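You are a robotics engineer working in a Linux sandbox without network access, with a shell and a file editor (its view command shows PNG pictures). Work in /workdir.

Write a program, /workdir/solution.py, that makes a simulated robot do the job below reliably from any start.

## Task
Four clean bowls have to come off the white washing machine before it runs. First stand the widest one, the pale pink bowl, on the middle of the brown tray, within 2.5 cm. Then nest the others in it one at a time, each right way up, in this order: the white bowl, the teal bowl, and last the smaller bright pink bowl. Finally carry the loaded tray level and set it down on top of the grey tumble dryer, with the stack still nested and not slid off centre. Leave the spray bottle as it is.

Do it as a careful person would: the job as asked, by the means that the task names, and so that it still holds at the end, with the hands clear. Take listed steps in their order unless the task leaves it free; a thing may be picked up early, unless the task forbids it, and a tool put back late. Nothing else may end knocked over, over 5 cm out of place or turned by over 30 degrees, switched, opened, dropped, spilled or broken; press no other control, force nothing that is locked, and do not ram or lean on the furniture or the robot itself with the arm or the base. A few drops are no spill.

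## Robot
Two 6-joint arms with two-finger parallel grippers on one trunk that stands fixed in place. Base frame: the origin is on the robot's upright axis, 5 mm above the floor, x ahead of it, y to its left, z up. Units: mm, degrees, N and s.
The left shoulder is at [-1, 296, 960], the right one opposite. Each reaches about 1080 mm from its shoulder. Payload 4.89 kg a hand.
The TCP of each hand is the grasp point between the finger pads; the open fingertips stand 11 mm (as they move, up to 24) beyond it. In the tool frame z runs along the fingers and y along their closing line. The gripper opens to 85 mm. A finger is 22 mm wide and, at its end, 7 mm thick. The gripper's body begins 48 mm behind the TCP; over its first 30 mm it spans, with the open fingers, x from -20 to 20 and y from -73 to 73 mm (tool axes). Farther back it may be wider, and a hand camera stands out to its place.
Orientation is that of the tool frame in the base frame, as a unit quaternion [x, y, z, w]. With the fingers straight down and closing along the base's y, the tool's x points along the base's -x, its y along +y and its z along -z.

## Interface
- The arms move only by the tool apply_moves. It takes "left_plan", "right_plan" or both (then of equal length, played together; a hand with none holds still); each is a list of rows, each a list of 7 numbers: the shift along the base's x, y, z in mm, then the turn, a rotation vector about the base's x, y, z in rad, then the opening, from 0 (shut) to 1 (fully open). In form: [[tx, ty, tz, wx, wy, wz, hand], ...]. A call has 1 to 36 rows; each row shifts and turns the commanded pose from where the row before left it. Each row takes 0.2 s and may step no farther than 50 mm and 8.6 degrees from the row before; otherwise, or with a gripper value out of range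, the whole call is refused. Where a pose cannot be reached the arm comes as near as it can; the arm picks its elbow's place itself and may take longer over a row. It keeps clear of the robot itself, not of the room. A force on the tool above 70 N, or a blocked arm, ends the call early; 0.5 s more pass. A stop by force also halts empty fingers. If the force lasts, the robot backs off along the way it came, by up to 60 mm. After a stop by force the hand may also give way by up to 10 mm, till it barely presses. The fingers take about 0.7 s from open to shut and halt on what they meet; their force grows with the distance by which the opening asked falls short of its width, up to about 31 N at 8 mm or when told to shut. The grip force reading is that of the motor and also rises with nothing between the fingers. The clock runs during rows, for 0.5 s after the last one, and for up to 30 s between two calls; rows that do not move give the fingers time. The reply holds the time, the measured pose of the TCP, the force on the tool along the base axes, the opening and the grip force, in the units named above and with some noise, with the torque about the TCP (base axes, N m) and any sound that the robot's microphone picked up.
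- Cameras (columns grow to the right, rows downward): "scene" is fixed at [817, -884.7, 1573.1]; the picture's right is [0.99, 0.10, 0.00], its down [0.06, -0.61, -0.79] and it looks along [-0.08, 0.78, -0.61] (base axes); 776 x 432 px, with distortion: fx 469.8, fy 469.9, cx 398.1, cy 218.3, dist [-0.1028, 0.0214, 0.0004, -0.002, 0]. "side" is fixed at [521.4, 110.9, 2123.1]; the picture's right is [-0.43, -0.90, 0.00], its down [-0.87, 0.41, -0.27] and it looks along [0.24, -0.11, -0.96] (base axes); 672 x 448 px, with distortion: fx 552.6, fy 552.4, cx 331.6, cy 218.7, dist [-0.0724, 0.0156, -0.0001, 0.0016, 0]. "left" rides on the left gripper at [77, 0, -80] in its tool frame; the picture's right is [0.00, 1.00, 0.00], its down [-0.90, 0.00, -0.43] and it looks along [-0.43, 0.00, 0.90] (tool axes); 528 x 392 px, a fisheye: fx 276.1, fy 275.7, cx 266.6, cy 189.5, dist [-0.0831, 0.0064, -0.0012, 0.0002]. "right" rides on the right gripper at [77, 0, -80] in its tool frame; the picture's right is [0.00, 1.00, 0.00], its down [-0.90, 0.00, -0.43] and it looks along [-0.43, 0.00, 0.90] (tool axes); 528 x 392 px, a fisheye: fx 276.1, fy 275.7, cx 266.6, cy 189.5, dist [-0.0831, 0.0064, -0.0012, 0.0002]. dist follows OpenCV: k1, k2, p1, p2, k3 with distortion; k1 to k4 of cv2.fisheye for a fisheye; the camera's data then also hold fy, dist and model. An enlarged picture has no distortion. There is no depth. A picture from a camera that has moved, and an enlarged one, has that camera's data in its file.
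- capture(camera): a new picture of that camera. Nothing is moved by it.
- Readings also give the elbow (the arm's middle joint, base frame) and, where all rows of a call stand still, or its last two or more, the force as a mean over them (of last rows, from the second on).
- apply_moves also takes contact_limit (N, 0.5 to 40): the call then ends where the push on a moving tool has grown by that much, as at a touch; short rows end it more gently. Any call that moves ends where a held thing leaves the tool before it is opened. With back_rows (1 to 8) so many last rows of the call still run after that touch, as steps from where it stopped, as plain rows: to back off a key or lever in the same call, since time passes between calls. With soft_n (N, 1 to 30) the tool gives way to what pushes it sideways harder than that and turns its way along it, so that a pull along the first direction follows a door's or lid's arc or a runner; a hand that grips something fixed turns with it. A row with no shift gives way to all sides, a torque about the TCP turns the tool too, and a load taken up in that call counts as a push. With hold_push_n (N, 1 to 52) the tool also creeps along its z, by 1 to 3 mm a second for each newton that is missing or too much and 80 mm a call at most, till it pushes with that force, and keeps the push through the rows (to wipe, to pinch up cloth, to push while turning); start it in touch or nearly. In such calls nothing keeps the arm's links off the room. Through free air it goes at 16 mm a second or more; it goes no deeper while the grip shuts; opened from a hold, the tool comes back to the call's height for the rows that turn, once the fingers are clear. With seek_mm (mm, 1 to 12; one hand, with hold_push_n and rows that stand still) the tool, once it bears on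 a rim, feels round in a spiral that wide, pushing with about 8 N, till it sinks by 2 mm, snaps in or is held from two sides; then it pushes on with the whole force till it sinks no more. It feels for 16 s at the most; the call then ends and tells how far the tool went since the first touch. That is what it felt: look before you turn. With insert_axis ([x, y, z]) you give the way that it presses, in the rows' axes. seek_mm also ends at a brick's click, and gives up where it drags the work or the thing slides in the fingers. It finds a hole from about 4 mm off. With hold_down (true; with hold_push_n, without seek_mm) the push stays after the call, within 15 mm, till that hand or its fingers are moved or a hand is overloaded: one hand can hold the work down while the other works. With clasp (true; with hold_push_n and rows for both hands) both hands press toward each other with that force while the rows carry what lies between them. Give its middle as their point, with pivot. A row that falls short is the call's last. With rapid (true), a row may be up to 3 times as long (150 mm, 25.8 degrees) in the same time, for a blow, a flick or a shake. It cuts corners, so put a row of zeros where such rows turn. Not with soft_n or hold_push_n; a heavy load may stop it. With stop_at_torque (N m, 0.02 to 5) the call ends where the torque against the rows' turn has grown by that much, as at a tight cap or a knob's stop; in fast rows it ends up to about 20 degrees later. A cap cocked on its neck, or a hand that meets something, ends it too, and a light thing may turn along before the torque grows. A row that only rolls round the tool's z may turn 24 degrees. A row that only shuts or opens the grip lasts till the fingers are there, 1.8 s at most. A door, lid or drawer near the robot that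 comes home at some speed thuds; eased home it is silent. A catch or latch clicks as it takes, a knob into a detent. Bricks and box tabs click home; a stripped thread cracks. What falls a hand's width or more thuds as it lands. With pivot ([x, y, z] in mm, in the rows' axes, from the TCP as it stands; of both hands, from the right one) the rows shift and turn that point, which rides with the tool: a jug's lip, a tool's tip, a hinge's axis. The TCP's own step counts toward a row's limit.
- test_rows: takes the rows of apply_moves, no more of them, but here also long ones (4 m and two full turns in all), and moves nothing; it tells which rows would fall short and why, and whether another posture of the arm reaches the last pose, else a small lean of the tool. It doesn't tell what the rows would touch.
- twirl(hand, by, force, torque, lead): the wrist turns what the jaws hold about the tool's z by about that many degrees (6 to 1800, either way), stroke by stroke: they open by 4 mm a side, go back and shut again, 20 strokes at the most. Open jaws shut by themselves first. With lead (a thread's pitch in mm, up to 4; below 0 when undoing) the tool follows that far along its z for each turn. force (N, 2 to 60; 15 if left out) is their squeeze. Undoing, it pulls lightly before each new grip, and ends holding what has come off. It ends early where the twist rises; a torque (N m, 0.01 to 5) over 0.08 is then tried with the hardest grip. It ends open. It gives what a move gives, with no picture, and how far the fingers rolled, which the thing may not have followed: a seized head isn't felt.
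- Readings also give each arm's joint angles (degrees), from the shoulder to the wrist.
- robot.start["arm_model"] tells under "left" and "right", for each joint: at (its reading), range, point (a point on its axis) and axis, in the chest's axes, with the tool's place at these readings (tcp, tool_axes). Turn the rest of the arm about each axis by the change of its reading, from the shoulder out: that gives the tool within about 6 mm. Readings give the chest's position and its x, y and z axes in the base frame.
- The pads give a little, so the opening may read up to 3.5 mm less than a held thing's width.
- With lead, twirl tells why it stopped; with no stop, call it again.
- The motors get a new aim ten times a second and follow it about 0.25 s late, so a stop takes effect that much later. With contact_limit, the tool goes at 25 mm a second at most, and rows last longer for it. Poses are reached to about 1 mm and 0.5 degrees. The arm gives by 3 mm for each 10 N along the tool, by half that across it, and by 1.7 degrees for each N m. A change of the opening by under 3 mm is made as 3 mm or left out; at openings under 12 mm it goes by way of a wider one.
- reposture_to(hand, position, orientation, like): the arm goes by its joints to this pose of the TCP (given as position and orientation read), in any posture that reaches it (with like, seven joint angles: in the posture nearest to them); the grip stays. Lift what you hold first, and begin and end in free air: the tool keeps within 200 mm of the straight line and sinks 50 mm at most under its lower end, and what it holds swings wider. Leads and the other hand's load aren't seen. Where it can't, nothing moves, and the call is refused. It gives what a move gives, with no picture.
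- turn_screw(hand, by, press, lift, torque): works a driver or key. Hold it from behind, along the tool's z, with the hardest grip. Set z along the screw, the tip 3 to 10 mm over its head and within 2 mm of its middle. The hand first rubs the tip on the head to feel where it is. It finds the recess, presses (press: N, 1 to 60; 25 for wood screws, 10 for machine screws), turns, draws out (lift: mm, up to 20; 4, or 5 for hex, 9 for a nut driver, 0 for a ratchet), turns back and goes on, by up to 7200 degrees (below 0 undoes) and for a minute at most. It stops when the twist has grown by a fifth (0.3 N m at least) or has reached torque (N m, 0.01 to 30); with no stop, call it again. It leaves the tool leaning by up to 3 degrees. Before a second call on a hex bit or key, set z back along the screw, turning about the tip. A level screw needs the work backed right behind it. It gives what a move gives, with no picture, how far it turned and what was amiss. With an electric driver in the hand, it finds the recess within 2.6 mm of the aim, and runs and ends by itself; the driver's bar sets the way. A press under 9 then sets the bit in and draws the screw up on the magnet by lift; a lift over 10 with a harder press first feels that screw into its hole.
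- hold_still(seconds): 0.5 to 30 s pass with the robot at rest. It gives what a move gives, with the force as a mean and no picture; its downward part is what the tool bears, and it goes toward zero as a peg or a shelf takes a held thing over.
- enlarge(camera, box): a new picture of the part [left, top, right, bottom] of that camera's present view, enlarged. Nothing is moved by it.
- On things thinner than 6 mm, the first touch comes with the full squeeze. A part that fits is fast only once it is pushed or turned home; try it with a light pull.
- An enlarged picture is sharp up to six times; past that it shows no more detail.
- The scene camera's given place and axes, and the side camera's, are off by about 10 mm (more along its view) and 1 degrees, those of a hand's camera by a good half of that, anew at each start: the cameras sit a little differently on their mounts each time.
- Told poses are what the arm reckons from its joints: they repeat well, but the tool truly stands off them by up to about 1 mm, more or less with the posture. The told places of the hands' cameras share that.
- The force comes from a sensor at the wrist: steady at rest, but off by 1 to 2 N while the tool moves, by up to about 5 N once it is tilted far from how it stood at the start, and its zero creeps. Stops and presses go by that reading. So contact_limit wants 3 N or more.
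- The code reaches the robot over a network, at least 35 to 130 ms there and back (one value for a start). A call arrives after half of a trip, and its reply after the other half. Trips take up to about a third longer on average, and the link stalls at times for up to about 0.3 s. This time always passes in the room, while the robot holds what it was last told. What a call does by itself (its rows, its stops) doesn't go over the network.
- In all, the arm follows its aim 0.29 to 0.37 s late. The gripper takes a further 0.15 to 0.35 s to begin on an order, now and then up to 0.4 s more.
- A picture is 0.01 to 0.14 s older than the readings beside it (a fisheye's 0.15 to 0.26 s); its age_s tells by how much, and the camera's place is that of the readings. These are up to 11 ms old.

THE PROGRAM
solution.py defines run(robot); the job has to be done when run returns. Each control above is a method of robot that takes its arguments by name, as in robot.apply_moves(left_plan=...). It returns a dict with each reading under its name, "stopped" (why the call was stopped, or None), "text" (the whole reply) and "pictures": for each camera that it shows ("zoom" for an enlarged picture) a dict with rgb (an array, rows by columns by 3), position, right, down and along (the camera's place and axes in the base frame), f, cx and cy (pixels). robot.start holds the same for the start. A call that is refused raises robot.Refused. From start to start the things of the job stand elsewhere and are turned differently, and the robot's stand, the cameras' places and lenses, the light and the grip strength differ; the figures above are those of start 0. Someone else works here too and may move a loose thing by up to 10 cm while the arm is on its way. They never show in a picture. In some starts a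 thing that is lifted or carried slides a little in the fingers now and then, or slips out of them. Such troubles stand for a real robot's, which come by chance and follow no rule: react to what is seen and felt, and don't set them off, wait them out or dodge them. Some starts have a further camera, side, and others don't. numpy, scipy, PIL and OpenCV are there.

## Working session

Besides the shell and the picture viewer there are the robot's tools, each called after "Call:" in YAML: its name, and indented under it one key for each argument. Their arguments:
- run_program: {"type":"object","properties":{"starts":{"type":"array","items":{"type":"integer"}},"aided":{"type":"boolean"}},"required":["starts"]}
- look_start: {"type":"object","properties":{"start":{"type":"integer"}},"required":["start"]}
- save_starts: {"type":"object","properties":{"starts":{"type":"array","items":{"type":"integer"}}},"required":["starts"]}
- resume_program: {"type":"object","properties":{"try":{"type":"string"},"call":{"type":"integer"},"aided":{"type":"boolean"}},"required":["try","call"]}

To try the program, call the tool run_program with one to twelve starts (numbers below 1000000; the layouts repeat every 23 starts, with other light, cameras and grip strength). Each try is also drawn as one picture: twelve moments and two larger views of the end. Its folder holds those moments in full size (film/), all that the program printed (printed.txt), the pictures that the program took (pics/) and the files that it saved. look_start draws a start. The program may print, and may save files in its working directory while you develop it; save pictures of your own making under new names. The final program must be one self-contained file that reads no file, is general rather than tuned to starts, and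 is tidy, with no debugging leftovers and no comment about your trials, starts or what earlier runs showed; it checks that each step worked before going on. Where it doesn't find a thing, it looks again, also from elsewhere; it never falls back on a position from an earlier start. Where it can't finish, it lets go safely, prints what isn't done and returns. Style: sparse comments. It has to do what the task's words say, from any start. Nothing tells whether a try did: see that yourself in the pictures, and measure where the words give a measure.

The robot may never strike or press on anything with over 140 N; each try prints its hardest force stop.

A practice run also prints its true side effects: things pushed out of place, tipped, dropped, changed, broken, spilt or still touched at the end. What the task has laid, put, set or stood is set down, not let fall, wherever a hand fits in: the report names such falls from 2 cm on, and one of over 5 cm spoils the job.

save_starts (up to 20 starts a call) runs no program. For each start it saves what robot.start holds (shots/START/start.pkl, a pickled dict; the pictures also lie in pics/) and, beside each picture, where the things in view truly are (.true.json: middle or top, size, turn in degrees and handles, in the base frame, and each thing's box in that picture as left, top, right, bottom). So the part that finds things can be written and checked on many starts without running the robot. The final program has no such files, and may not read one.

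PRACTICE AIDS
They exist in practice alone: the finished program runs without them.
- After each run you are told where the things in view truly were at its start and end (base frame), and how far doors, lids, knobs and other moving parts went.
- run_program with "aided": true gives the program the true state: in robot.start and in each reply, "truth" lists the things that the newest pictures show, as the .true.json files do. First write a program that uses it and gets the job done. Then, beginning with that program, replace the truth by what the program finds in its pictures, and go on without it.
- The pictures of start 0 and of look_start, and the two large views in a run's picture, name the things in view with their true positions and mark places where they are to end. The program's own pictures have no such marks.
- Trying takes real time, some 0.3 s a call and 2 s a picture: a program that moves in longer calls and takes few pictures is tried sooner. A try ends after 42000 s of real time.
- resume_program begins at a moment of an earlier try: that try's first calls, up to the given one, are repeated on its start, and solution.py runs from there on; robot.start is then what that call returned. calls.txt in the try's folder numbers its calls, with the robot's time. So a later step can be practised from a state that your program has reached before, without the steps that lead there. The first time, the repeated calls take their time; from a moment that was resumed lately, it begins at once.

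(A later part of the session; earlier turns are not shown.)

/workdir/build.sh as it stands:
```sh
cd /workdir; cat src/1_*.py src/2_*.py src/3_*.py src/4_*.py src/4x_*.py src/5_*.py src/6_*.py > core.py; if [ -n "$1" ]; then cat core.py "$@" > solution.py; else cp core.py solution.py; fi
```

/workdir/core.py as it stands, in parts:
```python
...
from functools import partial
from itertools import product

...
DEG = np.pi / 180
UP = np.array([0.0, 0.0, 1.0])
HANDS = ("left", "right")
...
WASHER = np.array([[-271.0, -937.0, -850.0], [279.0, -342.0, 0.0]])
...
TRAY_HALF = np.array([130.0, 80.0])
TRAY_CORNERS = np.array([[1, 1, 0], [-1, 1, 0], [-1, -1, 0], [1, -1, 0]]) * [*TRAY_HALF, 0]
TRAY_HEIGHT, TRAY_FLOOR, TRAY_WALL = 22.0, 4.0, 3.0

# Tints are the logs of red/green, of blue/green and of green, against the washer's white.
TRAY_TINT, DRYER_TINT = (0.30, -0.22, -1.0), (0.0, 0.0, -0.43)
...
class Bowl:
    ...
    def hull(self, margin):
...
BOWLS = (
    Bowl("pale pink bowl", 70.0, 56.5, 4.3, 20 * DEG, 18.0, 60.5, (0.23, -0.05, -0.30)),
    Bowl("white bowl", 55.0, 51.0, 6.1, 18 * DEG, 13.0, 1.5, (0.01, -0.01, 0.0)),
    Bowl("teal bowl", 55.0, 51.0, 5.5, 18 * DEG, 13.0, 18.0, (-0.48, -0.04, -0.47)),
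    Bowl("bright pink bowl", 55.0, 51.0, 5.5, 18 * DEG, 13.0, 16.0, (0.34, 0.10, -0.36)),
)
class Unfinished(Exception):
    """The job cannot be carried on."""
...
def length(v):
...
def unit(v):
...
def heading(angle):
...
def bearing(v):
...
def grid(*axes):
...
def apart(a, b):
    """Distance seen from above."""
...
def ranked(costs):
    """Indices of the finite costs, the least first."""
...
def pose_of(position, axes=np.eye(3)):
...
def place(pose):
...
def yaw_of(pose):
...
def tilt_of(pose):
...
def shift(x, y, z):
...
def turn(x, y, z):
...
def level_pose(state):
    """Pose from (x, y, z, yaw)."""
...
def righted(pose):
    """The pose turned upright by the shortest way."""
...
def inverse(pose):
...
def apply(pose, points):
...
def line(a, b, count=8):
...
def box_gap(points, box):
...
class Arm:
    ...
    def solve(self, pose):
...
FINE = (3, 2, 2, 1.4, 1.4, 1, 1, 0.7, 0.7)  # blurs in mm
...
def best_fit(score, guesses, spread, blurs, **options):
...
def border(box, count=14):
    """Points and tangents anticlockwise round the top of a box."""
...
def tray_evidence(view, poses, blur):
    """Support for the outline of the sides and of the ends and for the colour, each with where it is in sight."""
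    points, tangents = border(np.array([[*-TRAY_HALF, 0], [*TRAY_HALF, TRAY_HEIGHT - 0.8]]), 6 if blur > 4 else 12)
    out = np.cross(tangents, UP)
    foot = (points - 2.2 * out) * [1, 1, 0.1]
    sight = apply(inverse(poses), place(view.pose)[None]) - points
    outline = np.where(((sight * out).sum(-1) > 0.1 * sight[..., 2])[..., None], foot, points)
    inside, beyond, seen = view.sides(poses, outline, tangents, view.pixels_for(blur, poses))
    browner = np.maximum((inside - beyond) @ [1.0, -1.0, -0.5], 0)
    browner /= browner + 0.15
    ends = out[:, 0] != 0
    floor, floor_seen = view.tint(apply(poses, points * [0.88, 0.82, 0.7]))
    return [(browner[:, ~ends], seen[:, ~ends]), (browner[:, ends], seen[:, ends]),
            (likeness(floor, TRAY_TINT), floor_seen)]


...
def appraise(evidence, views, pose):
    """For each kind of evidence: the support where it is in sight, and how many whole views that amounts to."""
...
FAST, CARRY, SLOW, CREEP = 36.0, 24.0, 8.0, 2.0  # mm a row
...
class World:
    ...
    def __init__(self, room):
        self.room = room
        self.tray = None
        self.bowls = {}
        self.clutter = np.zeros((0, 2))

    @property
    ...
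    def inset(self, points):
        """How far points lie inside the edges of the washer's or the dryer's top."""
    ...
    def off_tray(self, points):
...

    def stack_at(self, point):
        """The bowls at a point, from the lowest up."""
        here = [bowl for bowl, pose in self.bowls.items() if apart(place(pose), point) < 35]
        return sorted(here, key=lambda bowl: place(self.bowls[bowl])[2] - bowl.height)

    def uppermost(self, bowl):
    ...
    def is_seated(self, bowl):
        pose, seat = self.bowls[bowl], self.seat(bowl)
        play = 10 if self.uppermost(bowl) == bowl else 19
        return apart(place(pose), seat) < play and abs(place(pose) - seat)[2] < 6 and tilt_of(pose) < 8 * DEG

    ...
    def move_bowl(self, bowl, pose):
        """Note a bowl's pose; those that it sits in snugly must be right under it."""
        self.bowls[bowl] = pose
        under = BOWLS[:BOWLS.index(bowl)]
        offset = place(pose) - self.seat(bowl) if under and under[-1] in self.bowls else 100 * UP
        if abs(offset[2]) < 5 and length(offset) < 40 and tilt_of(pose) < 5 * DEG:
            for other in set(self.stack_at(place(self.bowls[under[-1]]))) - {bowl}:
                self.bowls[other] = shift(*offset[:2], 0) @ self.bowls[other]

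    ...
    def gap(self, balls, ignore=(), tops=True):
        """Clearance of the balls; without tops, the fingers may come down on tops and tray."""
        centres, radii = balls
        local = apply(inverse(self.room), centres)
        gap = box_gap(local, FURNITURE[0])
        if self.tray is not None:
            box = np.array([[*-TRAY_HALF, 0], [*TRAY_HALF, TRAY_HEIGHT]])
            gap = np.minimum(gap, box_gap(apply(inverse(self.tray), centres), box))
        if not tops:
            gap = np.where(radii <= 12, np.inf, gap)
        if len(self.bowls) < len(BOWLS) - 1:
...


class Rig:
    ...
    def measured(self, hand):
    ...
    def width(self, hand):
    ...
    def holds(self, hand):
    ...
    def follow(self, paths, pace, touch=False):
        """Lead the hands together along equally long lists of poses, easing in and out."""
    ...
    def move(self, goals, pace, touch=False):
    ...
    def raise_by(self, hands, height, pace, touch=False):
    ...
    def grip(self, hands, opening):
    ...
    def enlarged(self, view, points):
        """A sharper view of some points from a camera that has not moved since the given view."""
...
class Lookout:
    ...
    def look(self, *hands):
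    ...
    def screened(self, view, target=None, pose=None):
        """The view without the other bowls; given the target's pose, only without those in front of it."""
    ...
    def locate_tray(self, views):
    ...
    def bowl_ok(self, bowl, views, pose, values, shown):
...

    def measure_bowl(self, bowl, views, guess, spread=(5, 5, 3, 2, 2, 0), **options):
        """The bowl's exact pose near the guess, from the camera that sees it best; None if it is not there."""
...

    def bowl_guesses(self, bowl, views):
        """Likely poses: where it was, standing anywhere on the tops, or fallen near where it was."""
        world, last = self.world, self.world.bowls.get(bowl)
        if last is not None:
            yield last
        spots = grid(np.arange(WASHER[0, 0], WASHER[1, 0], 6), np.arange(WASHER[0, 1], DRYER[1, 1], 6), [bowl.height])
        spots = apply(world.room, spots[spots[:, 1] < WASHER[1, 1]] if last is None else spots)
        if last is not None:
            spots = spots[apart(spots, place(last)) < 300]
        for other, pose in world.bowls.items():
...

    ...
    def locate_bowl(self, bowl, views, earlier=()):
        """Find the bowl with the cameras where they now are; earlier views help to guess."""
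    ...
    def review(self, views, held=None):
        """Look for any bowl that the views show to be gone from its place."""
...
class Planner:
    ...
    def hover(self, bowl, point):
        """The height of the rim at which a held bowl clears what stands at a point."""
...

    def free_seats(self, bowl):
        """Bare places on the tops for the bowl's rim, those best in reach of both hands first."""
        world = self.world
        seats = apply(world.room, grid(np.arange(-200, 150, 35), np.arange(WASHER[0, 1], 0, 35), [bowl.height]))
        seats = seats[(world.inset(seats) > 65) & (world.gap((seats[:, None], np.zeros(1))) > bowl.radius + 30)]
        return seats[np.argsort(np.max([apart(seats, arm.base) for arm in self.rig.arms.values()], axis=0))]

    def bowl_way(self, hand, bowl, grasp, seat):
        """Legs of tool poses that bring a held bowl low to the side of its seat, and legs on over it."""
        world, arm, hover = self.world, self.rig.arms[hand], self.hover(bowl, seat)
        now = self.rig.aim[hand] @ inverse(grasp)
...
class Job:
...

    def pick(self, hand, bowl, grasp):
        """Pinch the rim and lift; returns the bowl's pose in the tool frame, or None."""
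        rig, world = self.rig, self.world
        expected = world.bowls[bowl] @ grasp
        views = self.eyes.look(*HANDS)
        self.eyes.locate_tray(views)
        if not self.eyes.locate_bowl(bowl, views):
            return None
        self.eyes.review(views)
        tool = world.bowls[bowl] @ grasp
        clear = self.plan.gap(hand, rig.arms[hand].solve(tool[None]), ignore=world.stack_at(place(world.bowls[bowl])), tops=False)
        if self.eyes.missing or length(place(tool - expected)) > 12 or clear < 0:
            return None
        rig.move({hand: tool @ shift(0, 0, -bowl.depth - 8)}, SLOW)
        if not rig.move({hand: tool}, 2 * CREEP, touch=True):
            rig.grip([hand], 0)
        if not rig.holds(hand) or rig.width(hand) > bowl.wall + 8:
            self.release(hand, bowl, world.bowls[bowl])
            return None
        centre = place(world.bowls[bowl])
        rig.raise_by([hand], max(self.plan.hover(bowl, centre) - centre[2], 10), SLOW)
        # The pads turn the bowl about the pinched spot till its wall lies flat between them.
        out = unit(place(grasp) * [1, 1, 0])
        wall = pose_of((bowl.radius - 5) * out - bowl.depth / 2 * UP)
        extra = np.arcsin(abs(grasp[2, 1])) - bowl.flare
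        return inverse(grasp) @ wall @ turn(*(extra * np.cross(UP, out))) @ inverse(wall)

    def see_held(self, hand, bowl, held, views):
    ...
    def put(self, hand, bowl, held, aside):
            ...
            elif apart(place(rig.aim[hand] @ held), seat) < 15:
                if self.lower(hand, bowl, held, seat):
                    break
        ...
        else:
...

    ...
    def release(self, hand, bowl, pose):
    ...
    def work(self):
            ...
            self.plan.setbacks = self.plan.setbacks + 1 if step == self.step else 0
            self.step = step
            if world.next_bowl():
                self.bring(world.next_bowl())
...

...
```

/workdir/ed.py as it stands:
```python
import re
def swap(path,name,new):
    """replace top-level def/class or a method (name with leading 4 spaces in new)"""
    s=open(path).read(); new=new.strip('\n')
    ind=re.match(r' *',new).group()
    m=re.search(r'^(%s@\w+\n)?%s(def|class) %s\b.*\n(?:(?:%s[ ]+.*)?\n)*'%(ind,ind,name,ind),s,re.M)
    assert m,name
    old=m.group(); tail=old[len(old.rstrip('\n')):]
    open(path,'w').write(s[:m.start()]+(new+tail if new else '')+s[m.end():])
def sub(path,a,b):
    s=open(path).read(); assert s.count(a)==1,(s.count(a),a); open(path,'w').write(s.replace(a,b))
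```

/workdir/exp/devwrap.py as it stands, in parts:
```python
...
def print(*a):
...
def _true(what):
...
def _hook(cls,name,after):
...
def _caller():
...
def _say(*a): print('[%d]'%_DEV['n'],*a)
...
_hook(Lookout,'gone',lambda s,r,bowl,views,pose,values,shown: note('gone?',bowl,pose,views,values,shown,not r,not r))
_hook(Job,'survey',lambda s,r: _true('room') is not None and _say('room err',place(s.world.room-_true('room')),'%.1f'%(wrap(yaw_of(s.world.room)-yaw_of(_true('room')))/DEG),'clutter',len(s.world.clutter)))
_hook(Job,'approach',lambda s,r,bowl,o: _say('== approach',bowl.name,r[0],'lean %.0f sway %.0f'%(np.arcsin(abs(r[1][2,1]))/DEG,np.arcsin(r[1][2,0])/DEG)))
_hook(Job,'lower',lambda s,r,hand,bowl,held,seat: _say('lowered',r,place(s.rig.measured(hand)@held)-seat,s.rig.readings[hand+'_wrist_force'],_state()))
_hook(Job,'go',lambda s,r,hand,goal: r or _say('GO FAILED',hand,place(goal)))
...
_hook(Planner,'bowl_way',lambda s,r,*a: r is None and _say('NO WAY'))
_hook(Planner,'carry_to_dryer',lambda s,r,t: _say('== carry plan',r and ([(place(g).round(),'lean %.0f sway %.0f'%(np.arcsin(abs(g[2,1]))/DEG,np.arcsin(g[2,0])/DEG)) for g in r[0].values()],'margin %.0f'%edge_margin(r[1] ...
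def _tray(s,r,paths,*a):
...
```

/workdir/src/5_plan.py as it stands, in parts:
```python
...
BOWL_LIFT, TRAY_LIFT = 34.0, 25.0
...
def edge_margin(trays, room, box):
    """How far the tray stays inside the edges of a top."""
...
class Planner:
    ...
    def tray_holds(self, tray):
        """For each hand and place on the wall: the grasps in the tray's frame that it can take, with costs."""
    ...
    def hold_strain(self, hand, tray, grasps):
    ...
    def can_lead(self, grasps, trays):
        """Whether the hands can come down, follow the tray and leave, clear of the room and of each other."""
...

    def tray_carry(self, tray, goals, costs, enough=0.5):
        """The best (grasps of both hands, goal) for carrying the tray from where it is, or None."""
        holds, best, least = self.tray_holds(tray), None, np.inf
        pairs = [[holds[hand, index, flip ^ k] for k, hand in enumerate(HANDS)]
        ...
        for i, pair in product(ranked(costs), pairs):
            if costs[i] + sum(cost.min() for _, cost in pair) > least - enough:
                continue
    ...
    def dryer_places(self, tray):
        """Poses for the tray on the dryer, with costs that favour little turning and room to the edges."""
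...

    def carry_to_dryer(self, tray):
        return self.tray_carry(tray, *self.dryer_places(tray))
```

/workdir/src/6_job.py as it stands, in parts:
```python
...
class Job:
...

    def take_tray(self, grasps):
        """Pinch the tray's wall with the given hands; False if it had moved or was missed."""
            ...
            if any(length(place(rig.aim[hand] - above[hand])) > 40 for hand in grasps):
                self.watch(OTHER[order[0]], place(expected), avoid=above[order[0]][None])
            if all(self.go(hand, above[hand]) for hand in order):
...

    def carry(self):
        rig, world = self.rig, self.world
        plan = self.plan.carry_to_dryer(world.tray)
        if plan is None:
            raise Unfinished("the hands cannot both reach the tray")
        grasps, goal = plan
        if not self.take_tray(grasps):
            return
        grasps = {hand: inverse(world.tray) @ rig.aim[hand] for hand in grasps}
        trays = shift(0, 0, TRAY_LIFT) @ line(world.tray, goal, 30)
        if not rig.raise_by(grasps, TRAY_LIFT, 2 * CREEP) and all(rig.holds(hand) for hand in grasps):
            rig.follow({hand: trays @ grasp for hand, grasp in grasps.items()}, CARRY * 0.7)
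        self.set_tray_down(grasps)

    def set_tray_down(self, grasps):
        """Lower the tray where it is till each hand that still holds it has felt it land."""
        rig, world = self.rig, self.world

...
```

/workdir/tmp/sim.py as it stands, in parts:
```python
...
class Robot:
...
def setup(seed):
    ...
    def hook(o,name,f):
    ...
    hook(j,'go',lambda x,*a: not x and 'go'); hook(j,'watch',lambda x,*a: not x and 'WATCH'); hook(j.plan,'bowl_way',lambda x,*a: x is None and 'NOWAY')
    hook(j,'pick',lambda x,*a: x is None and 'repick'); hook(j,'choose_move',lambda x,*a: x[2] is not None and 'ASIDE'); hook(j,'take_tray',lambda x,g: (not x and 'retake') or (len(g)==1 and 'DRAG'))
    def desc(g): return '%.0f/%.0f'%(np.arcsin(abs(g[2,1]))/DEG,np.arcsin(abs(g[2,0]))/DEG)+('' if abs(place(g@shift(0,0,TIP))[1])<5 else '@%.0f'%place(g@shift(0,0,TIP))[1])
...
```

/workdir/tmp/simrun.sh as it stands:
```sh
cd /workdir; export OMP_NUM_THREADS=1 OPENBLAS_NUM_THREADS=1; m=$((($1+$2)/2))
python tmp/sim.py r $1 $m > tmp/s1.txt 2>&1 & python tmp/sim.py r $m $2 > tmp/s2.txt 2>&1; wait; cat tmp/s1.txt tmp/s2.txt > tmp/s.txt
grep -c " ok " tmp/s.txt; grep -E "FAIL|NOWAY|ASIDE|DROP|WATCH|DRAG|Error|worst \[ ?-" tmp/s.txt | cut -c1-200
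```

```bash
cd /workdir && python - <<'E'
from ed import *
P='src/5_plan.py'; J='src/6_job.py'; L='src/4x_look.py'; V='src/3_vision.py'; R='src/4_rig.py'
sub(V,"border(np.array([[*-TRAY_HALF, 0], [*TRAY_HALF, TRAY_HEIGHT - 0.8]]), 6 if blur > 4 else 12)","border(TRAY_BOX + [[1.2, 1.2, 0], [-1.2, -1.2, -2.2]], 6 if blur > 4 else 12)")
sub(V,"(points - 2.2 * out) * [1, 1, 0.1]","(points - 1.8 * out) * [1, 1, 0.08]")
sub('src/1_geometry.py',"TRAY_HEIGHT, TRAY_FLOOR, TRAY_WALL = 22.0, 4.0, 3.0\n","TRAY_HEIGHT, TRAY_FLOOR, TRAY_WALL = 22.0, 4.0, 3.0\nTRAY_BOX = np.array([[*-TRAY_HALF, 0], [*TRAY_HALF, TRAY_HEIGHT]])\n")
sub(R,"""            box = np.array([[*-TRAY_HALF, 0], [*TRAY_HALF, TRAY_HEIGHT]])
            gap = np.minimum(gap, box_gap(apply(inverse(self.tray), centres), box))""","""            gap = np.minimum(gap, box_gap(apply(inverse(self.tray), centres), TRAY_BOX))""")
sub(R,"        play = 10 if self.uppermost(bowl) == bowl else 19\n","        play = 19 if bowl in self.settled else 11\n")
sub(R,"        self.bowls = {}\n","        self.bowls = {}\n        self.settled = ()\n")
sub(R,"if abs(offset[2]) < 5 and length(offset) < 40 and","if abs(offset[2]) < 5 and 10 < length(offset[:2]) < 40 and")
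sub('src/1_geometry.py',"13.0, 18.0, (-0.48","13.0, 17.0, (-0.48"); sub('src/1_geometry.py',"13.0, 16.0, (0.34","13.0, 17.0, (0.34")
sub(J,"            self.step = step\n","            self.step, world.settled = step, tuple(takewhile(world.is_seated, BOWLS))\n")
sub('src/1_geometry.py',"from itertools import product","from itertools import product, takewhile")
swap(L,'measure_bowl','''
    def sight_bowl(self, bowl, view, guess, spread, pivot):
        """The bowl's pose near the guess as one camera sees it, with the weight of its place; or None."""
        evidence, ray = self.evidence(bowl, guess), place(guess - view.pose)
        if appraise(evidence, [self.screened(view, bowl, guess)], guess)[1, 1] < 0.45:
            return None
        if length(ray) > 0.75 * view.lens["f"]:
            view = self.rig.enlarged(view, apply(guess, bowl.hull(25)))
        views = [self.screened(view, bowl, guess)]
        pose = best_fit(partial(mean_support, evidence, views), [guess] * 4, spread, FINE, pivot=pivot)
        values, shown = appraise(evidence, views, pose)
        if not self.bowl_ok(bowl, views, pose, values, shown):
            return None
        across = np.eye(3) - 0.9 * np.outer(unit(ray), unit(ray))
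        return pose, across * (values[:3].mean() * shown[1] / (length(ray) + 300)) ** 2

    def measure_bowl(self, bowl, views, guess, spread=(5, 5, 3, 2, 2, 0), pivot=np.eye(4)):
        """The bowl's exact pose, from all cameras that show it; None if it is not near the guess."""
        sightings = [self.sight_bowl(bowl, view, guess, spread, pivot) for view in views]
        sightings = [each for each in sightings if each and length(place((each[0] - guess) @ pivot)) < 14]
        if not sightings:
            return None
        poses, weights = map(np.array, zip(*sightings))
        position = np.linalg.solve(weights.sum(axis=0), np.einsum("kij,kj->i", weights, place(poses)))
        return pose_of(position, Rotation.from_matrix(poses[:, :3, :3]).mean(weights.trace(0, 1, 2)).as_matrix())
''')
sub(L,"""        if last is not None:
            yield last
""","""        if last is not None:
            yield last
            under = [other for other in world.stack_at(place(last), 80) if other != bowl]
            if under:
                yield shift(0, 0, BOWLS[1 if under[-1] == BOWLS[0] else 2].rise) @ world.bowls[under[-1]]
""")
sub(L,"where it was, standing anywhere on the tops, or fallen near where it was.","where it was, in the bowl under that, standing anywhere on the tops, or lying askew.")
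sub(R,"    def stack_at(self, point):","    def stack_at(self, point, radius=35):")
sub(R,"if apart(place(pose), point) < 35]","if apart(place(pose), point) < radius]")
swap(P,'free_seats','''
    def free_seats(self, bowl):
        """Bare places on the tops for the bowl's rim, those best in reach of both hands first."""
        world = self.world
        seats = apply(world.room, grid(np.arange(-200, 150, 35), np.arange(WASHER[0, 1], -150, 35), [bowl.height]))
        free = (world.inset(seats) > 65) & (world.off_tray(seats) > bowl.radius + 20)
        for other, pose in world.bowls.items():
            free &= (apart(seats, place(pose)) > bowl.radius + other.radius + 25) | (other == bowl)
        return seats[np.argsort(np.max([apart(seats, arm.base) for arm in self.rig.arms.values()], axis=0) + 1e4 * ~free)]
''')
swap(J,'lower','''
    def lower(self, hand, bowl, held, seat, leeway):
        """Let the bowl down till it touches; if that is not at its seat, lift it again."""
        rig = self.rig
        pose = righted(rig.aim[hand] @ held)
        if bowl == BOWLS[1]:  # leave room for the outer finger inside the wide bowl
            seat = seat + 3 * heading(bearing(place(pose - rig.aim[hand])))
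        seated = pose_of(seat, pose[:3, :3]) @ inverse(held)
        above = shift(0, 0, self.plan.hover(bowl, seat) - seat[2]) @ seated
        if not rig.move({hand: above}, SLOW) and not rig.move({hand: shift(0, 0, 7) @ seated}, 2 * CREEP, touch=True):
            rig.raise_by([hand], -13, CREEP / 2, touch=True)
        if rig.holds(hand) and place(rig.measured(hand) - seated)[2] > leeway:
            rig.move({hand: above}, SLOW)
            return False
        return True
''')
sub(J,"self.lower(hand, bowl, held, seat):","self.lower(hand, bowl, held, seat, 5 + 1.5 * stage):")
swap(J,'pick','''
    def pick(self, hand, bowl, grasp):
        """Pinch the rim and lift; returns the bowl's pose in the tool frame, or None."""
        rig, world = self.rig, self.world
        expected = world.bowls[bowl] @ grasp
        views = self.eyes.look(*HANDS)
        self.eyes.locate_tray(views)
        self.eyes.review(views)
        if self.eyes.missing or length(place(world.bowls[bowl] @ grasp - expected)) > 12:
            return None
        rig.move({hand: expected @ shift(0, 0, -bowl.depth - 12)}, SLOW)
        found = self.eyes.locate_bowl(bowl, self.eyes.look(hand))
        tool = world.bowls[bowl] @ grasp
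        gap = self.plan.gap(hand, rig.arms[hand].solve(tool[None]), ignore=world.stack_at(place(world.bowls[bowl])), tops=False)
        if found and gap > 0 and length(place(tool - expected)) < 12 and not rig.move({hand: tool}, 2 * CREEP, touch=True):
            rig.grip([hand], 0)
        if not rig.holds(hand) or rig.width(hand) > bowl.wall + 8:
            self.release(hand, bowl, world.bowls[bowl])
            return None
        centre = place(world.bowls[bowl])
        rig.raise_by([hand], max(self.plan.hover(bowl, centre) - centre[2], 10), SLOW)
        # The pads turn the bowl about the pinched spot till its wall lies flat between them.
        out = unit(place(grasp) * [1, 1, 0])
        wall = pose_of((bowl.radius - 5) * out - bowl.depth / 2 * UP)
        extra = np.arcsin(abs(grasp[2, 1])) - bowl.flare
        return inverse(grasp) @ wall @ turn(*(extra * np.cross(UP, out))) @ inverse(wall)
''')
D='exp/devwrap.py'
sub(D,"lambda s,r,hand,bowl,held,seat:","lambda s,r,hand,bowl,held,seat,lee:")
sub(D,"_hook(Job,'survey'","""def _fused(s,r,bowl,*a):
    t=_true(bowl)
    if r is not None and t is not None: _say('  fused',_caller(),bowl.name,'err',place(r)-bowl.height/2*(r[:3,2]-UP)-t[0],'tilt %d/%.1f'%(t[1],tilt_of(r)/DEG))
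_hook(Lookout,'measure_bowl',_fused)
_hook(Job,'survey'""")
E
sh build.sh exp/devwrap.py; sh tmp/simrun.sh 23 33; python -m pyflakes core.py; python - <<'E'
import numpy as np
from scipy.spatial.transform import Rotation
print(Rotation.from_matrix(np.eye(3)[None]).mean(np.array([1e-6])).as_matrix())
E
```

```text
10
[[1. 0. 0.]
 [0. 1. 0.]
 [0. 0. 1.]]
python3.13: No module named pyflakes
```

```bash
cd /workdir && python - <<'E'
from ed import *
P='src/5_plan.py'; J='src/6_job.py'
swap(P,'carry_to_dryer','''
    def tray_slide(self, tray):
        """(grasp of one hand, goal) for sliding the tray on the washer to where both can take it, or None."""
        room, holds = self.world.room, self.tray_holds(tray)
        yaws = yaw_of(tray) - yaw_of(room) + np.arange(-40, 41, 20) * DEG
        goals = room @ level_pose(grid(WASHER[0, 0] + [95, 135], WASHER[1, 1] - [145, 200, 260], [0], yaws))
        travel = length(apply(goals - tray, TRAY_CORNERS)).max(axis=1)
        for goal in goals[ranked(np.where(edge_margin(goals, room, WASHER) > -20, travel, np.inf))]:
            if self.tray_carry(goal):
                options = [(cost, {hand: grasp}) for (hand, *_), (grasps, costs) in holds.items()
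                           for grasp, cost in zip(grasps, costs + self.hold_strain(hand, goal, grasps)) if cost < np.inf]
                for _, grasps in sorted(options, key=lambda option: option[0])[:10]:
                    if self.can_lead(grasps, line(tray, goal)):
                        return grasps, goal
        return None
''')
sub(P,'''    def tray_carry(self, tray, goals, costs, enough=0.5):
        """The best (grasps of both hands, goal) for carrying the tray from where it is, or None."""
''','''    def tray_carry(self, tray):
        """The best (grasps of both hands, goal) for carrying the tray to the dryer, or None."""
        goals, costs = self.dryer_places(tray)
''')
sub(P,"least - enough","least - 0.5")
swap(J,'carry','''
    def carry(self):
        """Carry the tray with both hands; if only one can reach it, that one slides it nearer first."""
        rig, world = self.rig, self.world
        plan = self.plan.tray_carry(world.tray) or self.plan.tray_slide(world.tray)
        if plan is None:
            raise Unfinished("the hands cannot both reach the tray")
        grasps, goal = plan
        if not self.take_tray(grasps, goal):
            return
        grasps = {hand: inverse(world.tray) @ rig.aim[hand] for hand in grasps}
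        lift = TRAY_LIFT if len(grasps) == 2 else 0.0
        trays = shift(0, 0, lift) @ line(world.tray, goal, 30)
        if not rig.raise_by(grasps, lift, 2 * CREEP) and all(rig.holds(hand) for hand in grasps):
            rig.follow({hand: trays @ grasp for hand, grasp in grasps.items()}, 2 * SLOW)
        self.set_tray_down(grasps)
''')
sub(J,"    def take_tray(self, grasps):","    def take_tray(self, grasps, goal):")
sub(J,"avoid=above[order[0]][None])","avoid=np.array([above[order[0]]] + [goal @ grasps[order[0]]] * (len(grasps) < 2)))")
sub('exp/devwrap.py',"'carry_to_dryer'","'tray_carry'")
sub('tmp/sim.py',"hook(j,'take_tray',lambda x,g:","hook(j,'take_tray',lambda x,g,_:")
E
sh build.sh exp/devwrap.py; export OMP_NUM_THREADS=1 OPENBLAS_NUM_THREADS=1
(python tmp/sim.py $(python -c "print(*[23000+23*k+19 for k in range(12)])") > tmp/s1.txt 2>&1 &
python tmp/sim.py $(python -c "print(*[23000+23*k+19 for k in range(12,24)])") > tmp/s2.txt 2>&1; wait); cat tmp/s1.txt tmp/s2.txt | cut -c1-170
```

```text
23019 ok L19 n 83 rows 819 worst [25. 10.  2.] margin 12 moved tray,retake,0/15@78 24/50@-77 11s
23042 ok L19 n 78 rows 729 worst [25. 10.  2.] margin 12 moved tray,0/15@78 24/50@-77 10s
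23065 ok L19 n 84 rows 821 worst [25. 10.  2.] margin 12 moved tray,retake,0/15@78 24/50@-77 13s
23088 ok L19 n 84 rows 821 worst [25. 10.  2.] margin 12 moved tray,retake,0/15@79 24/50@-77 14s
23111 ok L19 n 83 rows 812 worst [25. 10.  2.] margin 12 moved tray,retake,0/15@78 24/50@-77 12s
23134 ok L19 n 83 rows 814 worst [25. 10.  2.] margin 12 moved tray,retake,0/15@78 24/50@-77 12s
23157 ok L19 n 84 rows 815 worst [25. 10.  2.] margin 12 moved tray,retake,0/15@78 24/50@-77 12s
23180 ok L19 n 83 rows 813 worst [25. 10.  2.] margin 12 moved tray,retake,0/15@78 24/50@-77 11s
23203 ok L19 n 84 rows 821 worst [25. 10.  2.] margin 12 moved tray,retake,0/15@79 24/50@-77 13s
23226 ok L19 n 84 rows 817 worst [25. 10.  2.] margin 12 moved tray,retake,0/15@78 24/50@-77 13s
23249 ok L19 n 81 rows 782 worst [20. 10.  3.] margin 12 moved tray,retake,0/15@78 24/50@-77,go,go,go,go,WATCH 44s
23272 ok L19 n 83 rows 809 worst [25. 10.  2.] margin 12 moved tray,retake,0/15@79 24/50@-77 11s
23295 ok L19 n 90 rows 856 worst [25. 10.  2.] margin 12 moved tray,DRAG,8/0,0/15@78 24/50@-77 12s
23318 ok L19 n 83 rows 811 worst [25. 10.  2.] margin 12 moved tray,retake,0/15@78 24/50@-77 11s
23341 ok L19 n 82 rows 806 worst [25. 10.  2.] margin 12 moved tray,retake,0/15@78 24/50@-77 11s
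23364 ok L19 n 83 rows 809 worst [25. 10.  2.] margin 12 moved tray,retake,0/15@79 24/50@-77 12s
23387 ok L19 n 82 rows 805 worst [25. 10.  2.] margin 12 moved tray,retake,0/15@79 24/50@-77 11s
23410 ok L19 n 83 rows 814 worst [25. 10.  2.] margin 12 moved tray,retake,0/15@78 24/50@-77 11s
23433 ok L19 n 84 rows 817 worst [25. 10.  2.] margin 12 moved tray,retake,0/15@79 24/50@-77 13s
23456 ok L19 n 82 rows 787 worst [25.  8.  5.] margin 12 moved tray,retake,0/15@78 32/45@-77,go,go,go,go,WATCH 44s
23479 ok L19 n 83 rows 818 worst [25. 10.  2.] margin 12 moved tray,retake,0/15@78 24/50@-77 15s
23502 ok L19 n 83 rows 821 worst [25. 10.  2.] margin 12 moved tray,retake,0/15@78 24/50@-77 12s
23525 ok L19 n 83 rows 811 worst [25. 10.  2.] margin 12 moved tray,retake,0/15@79 24/50@-77 11s
23548 ok L19 n 83 rows 812 worst [25. 10.  2.] margin 12 moved tray,retake,0/15@79 24/50@-77 11s
```

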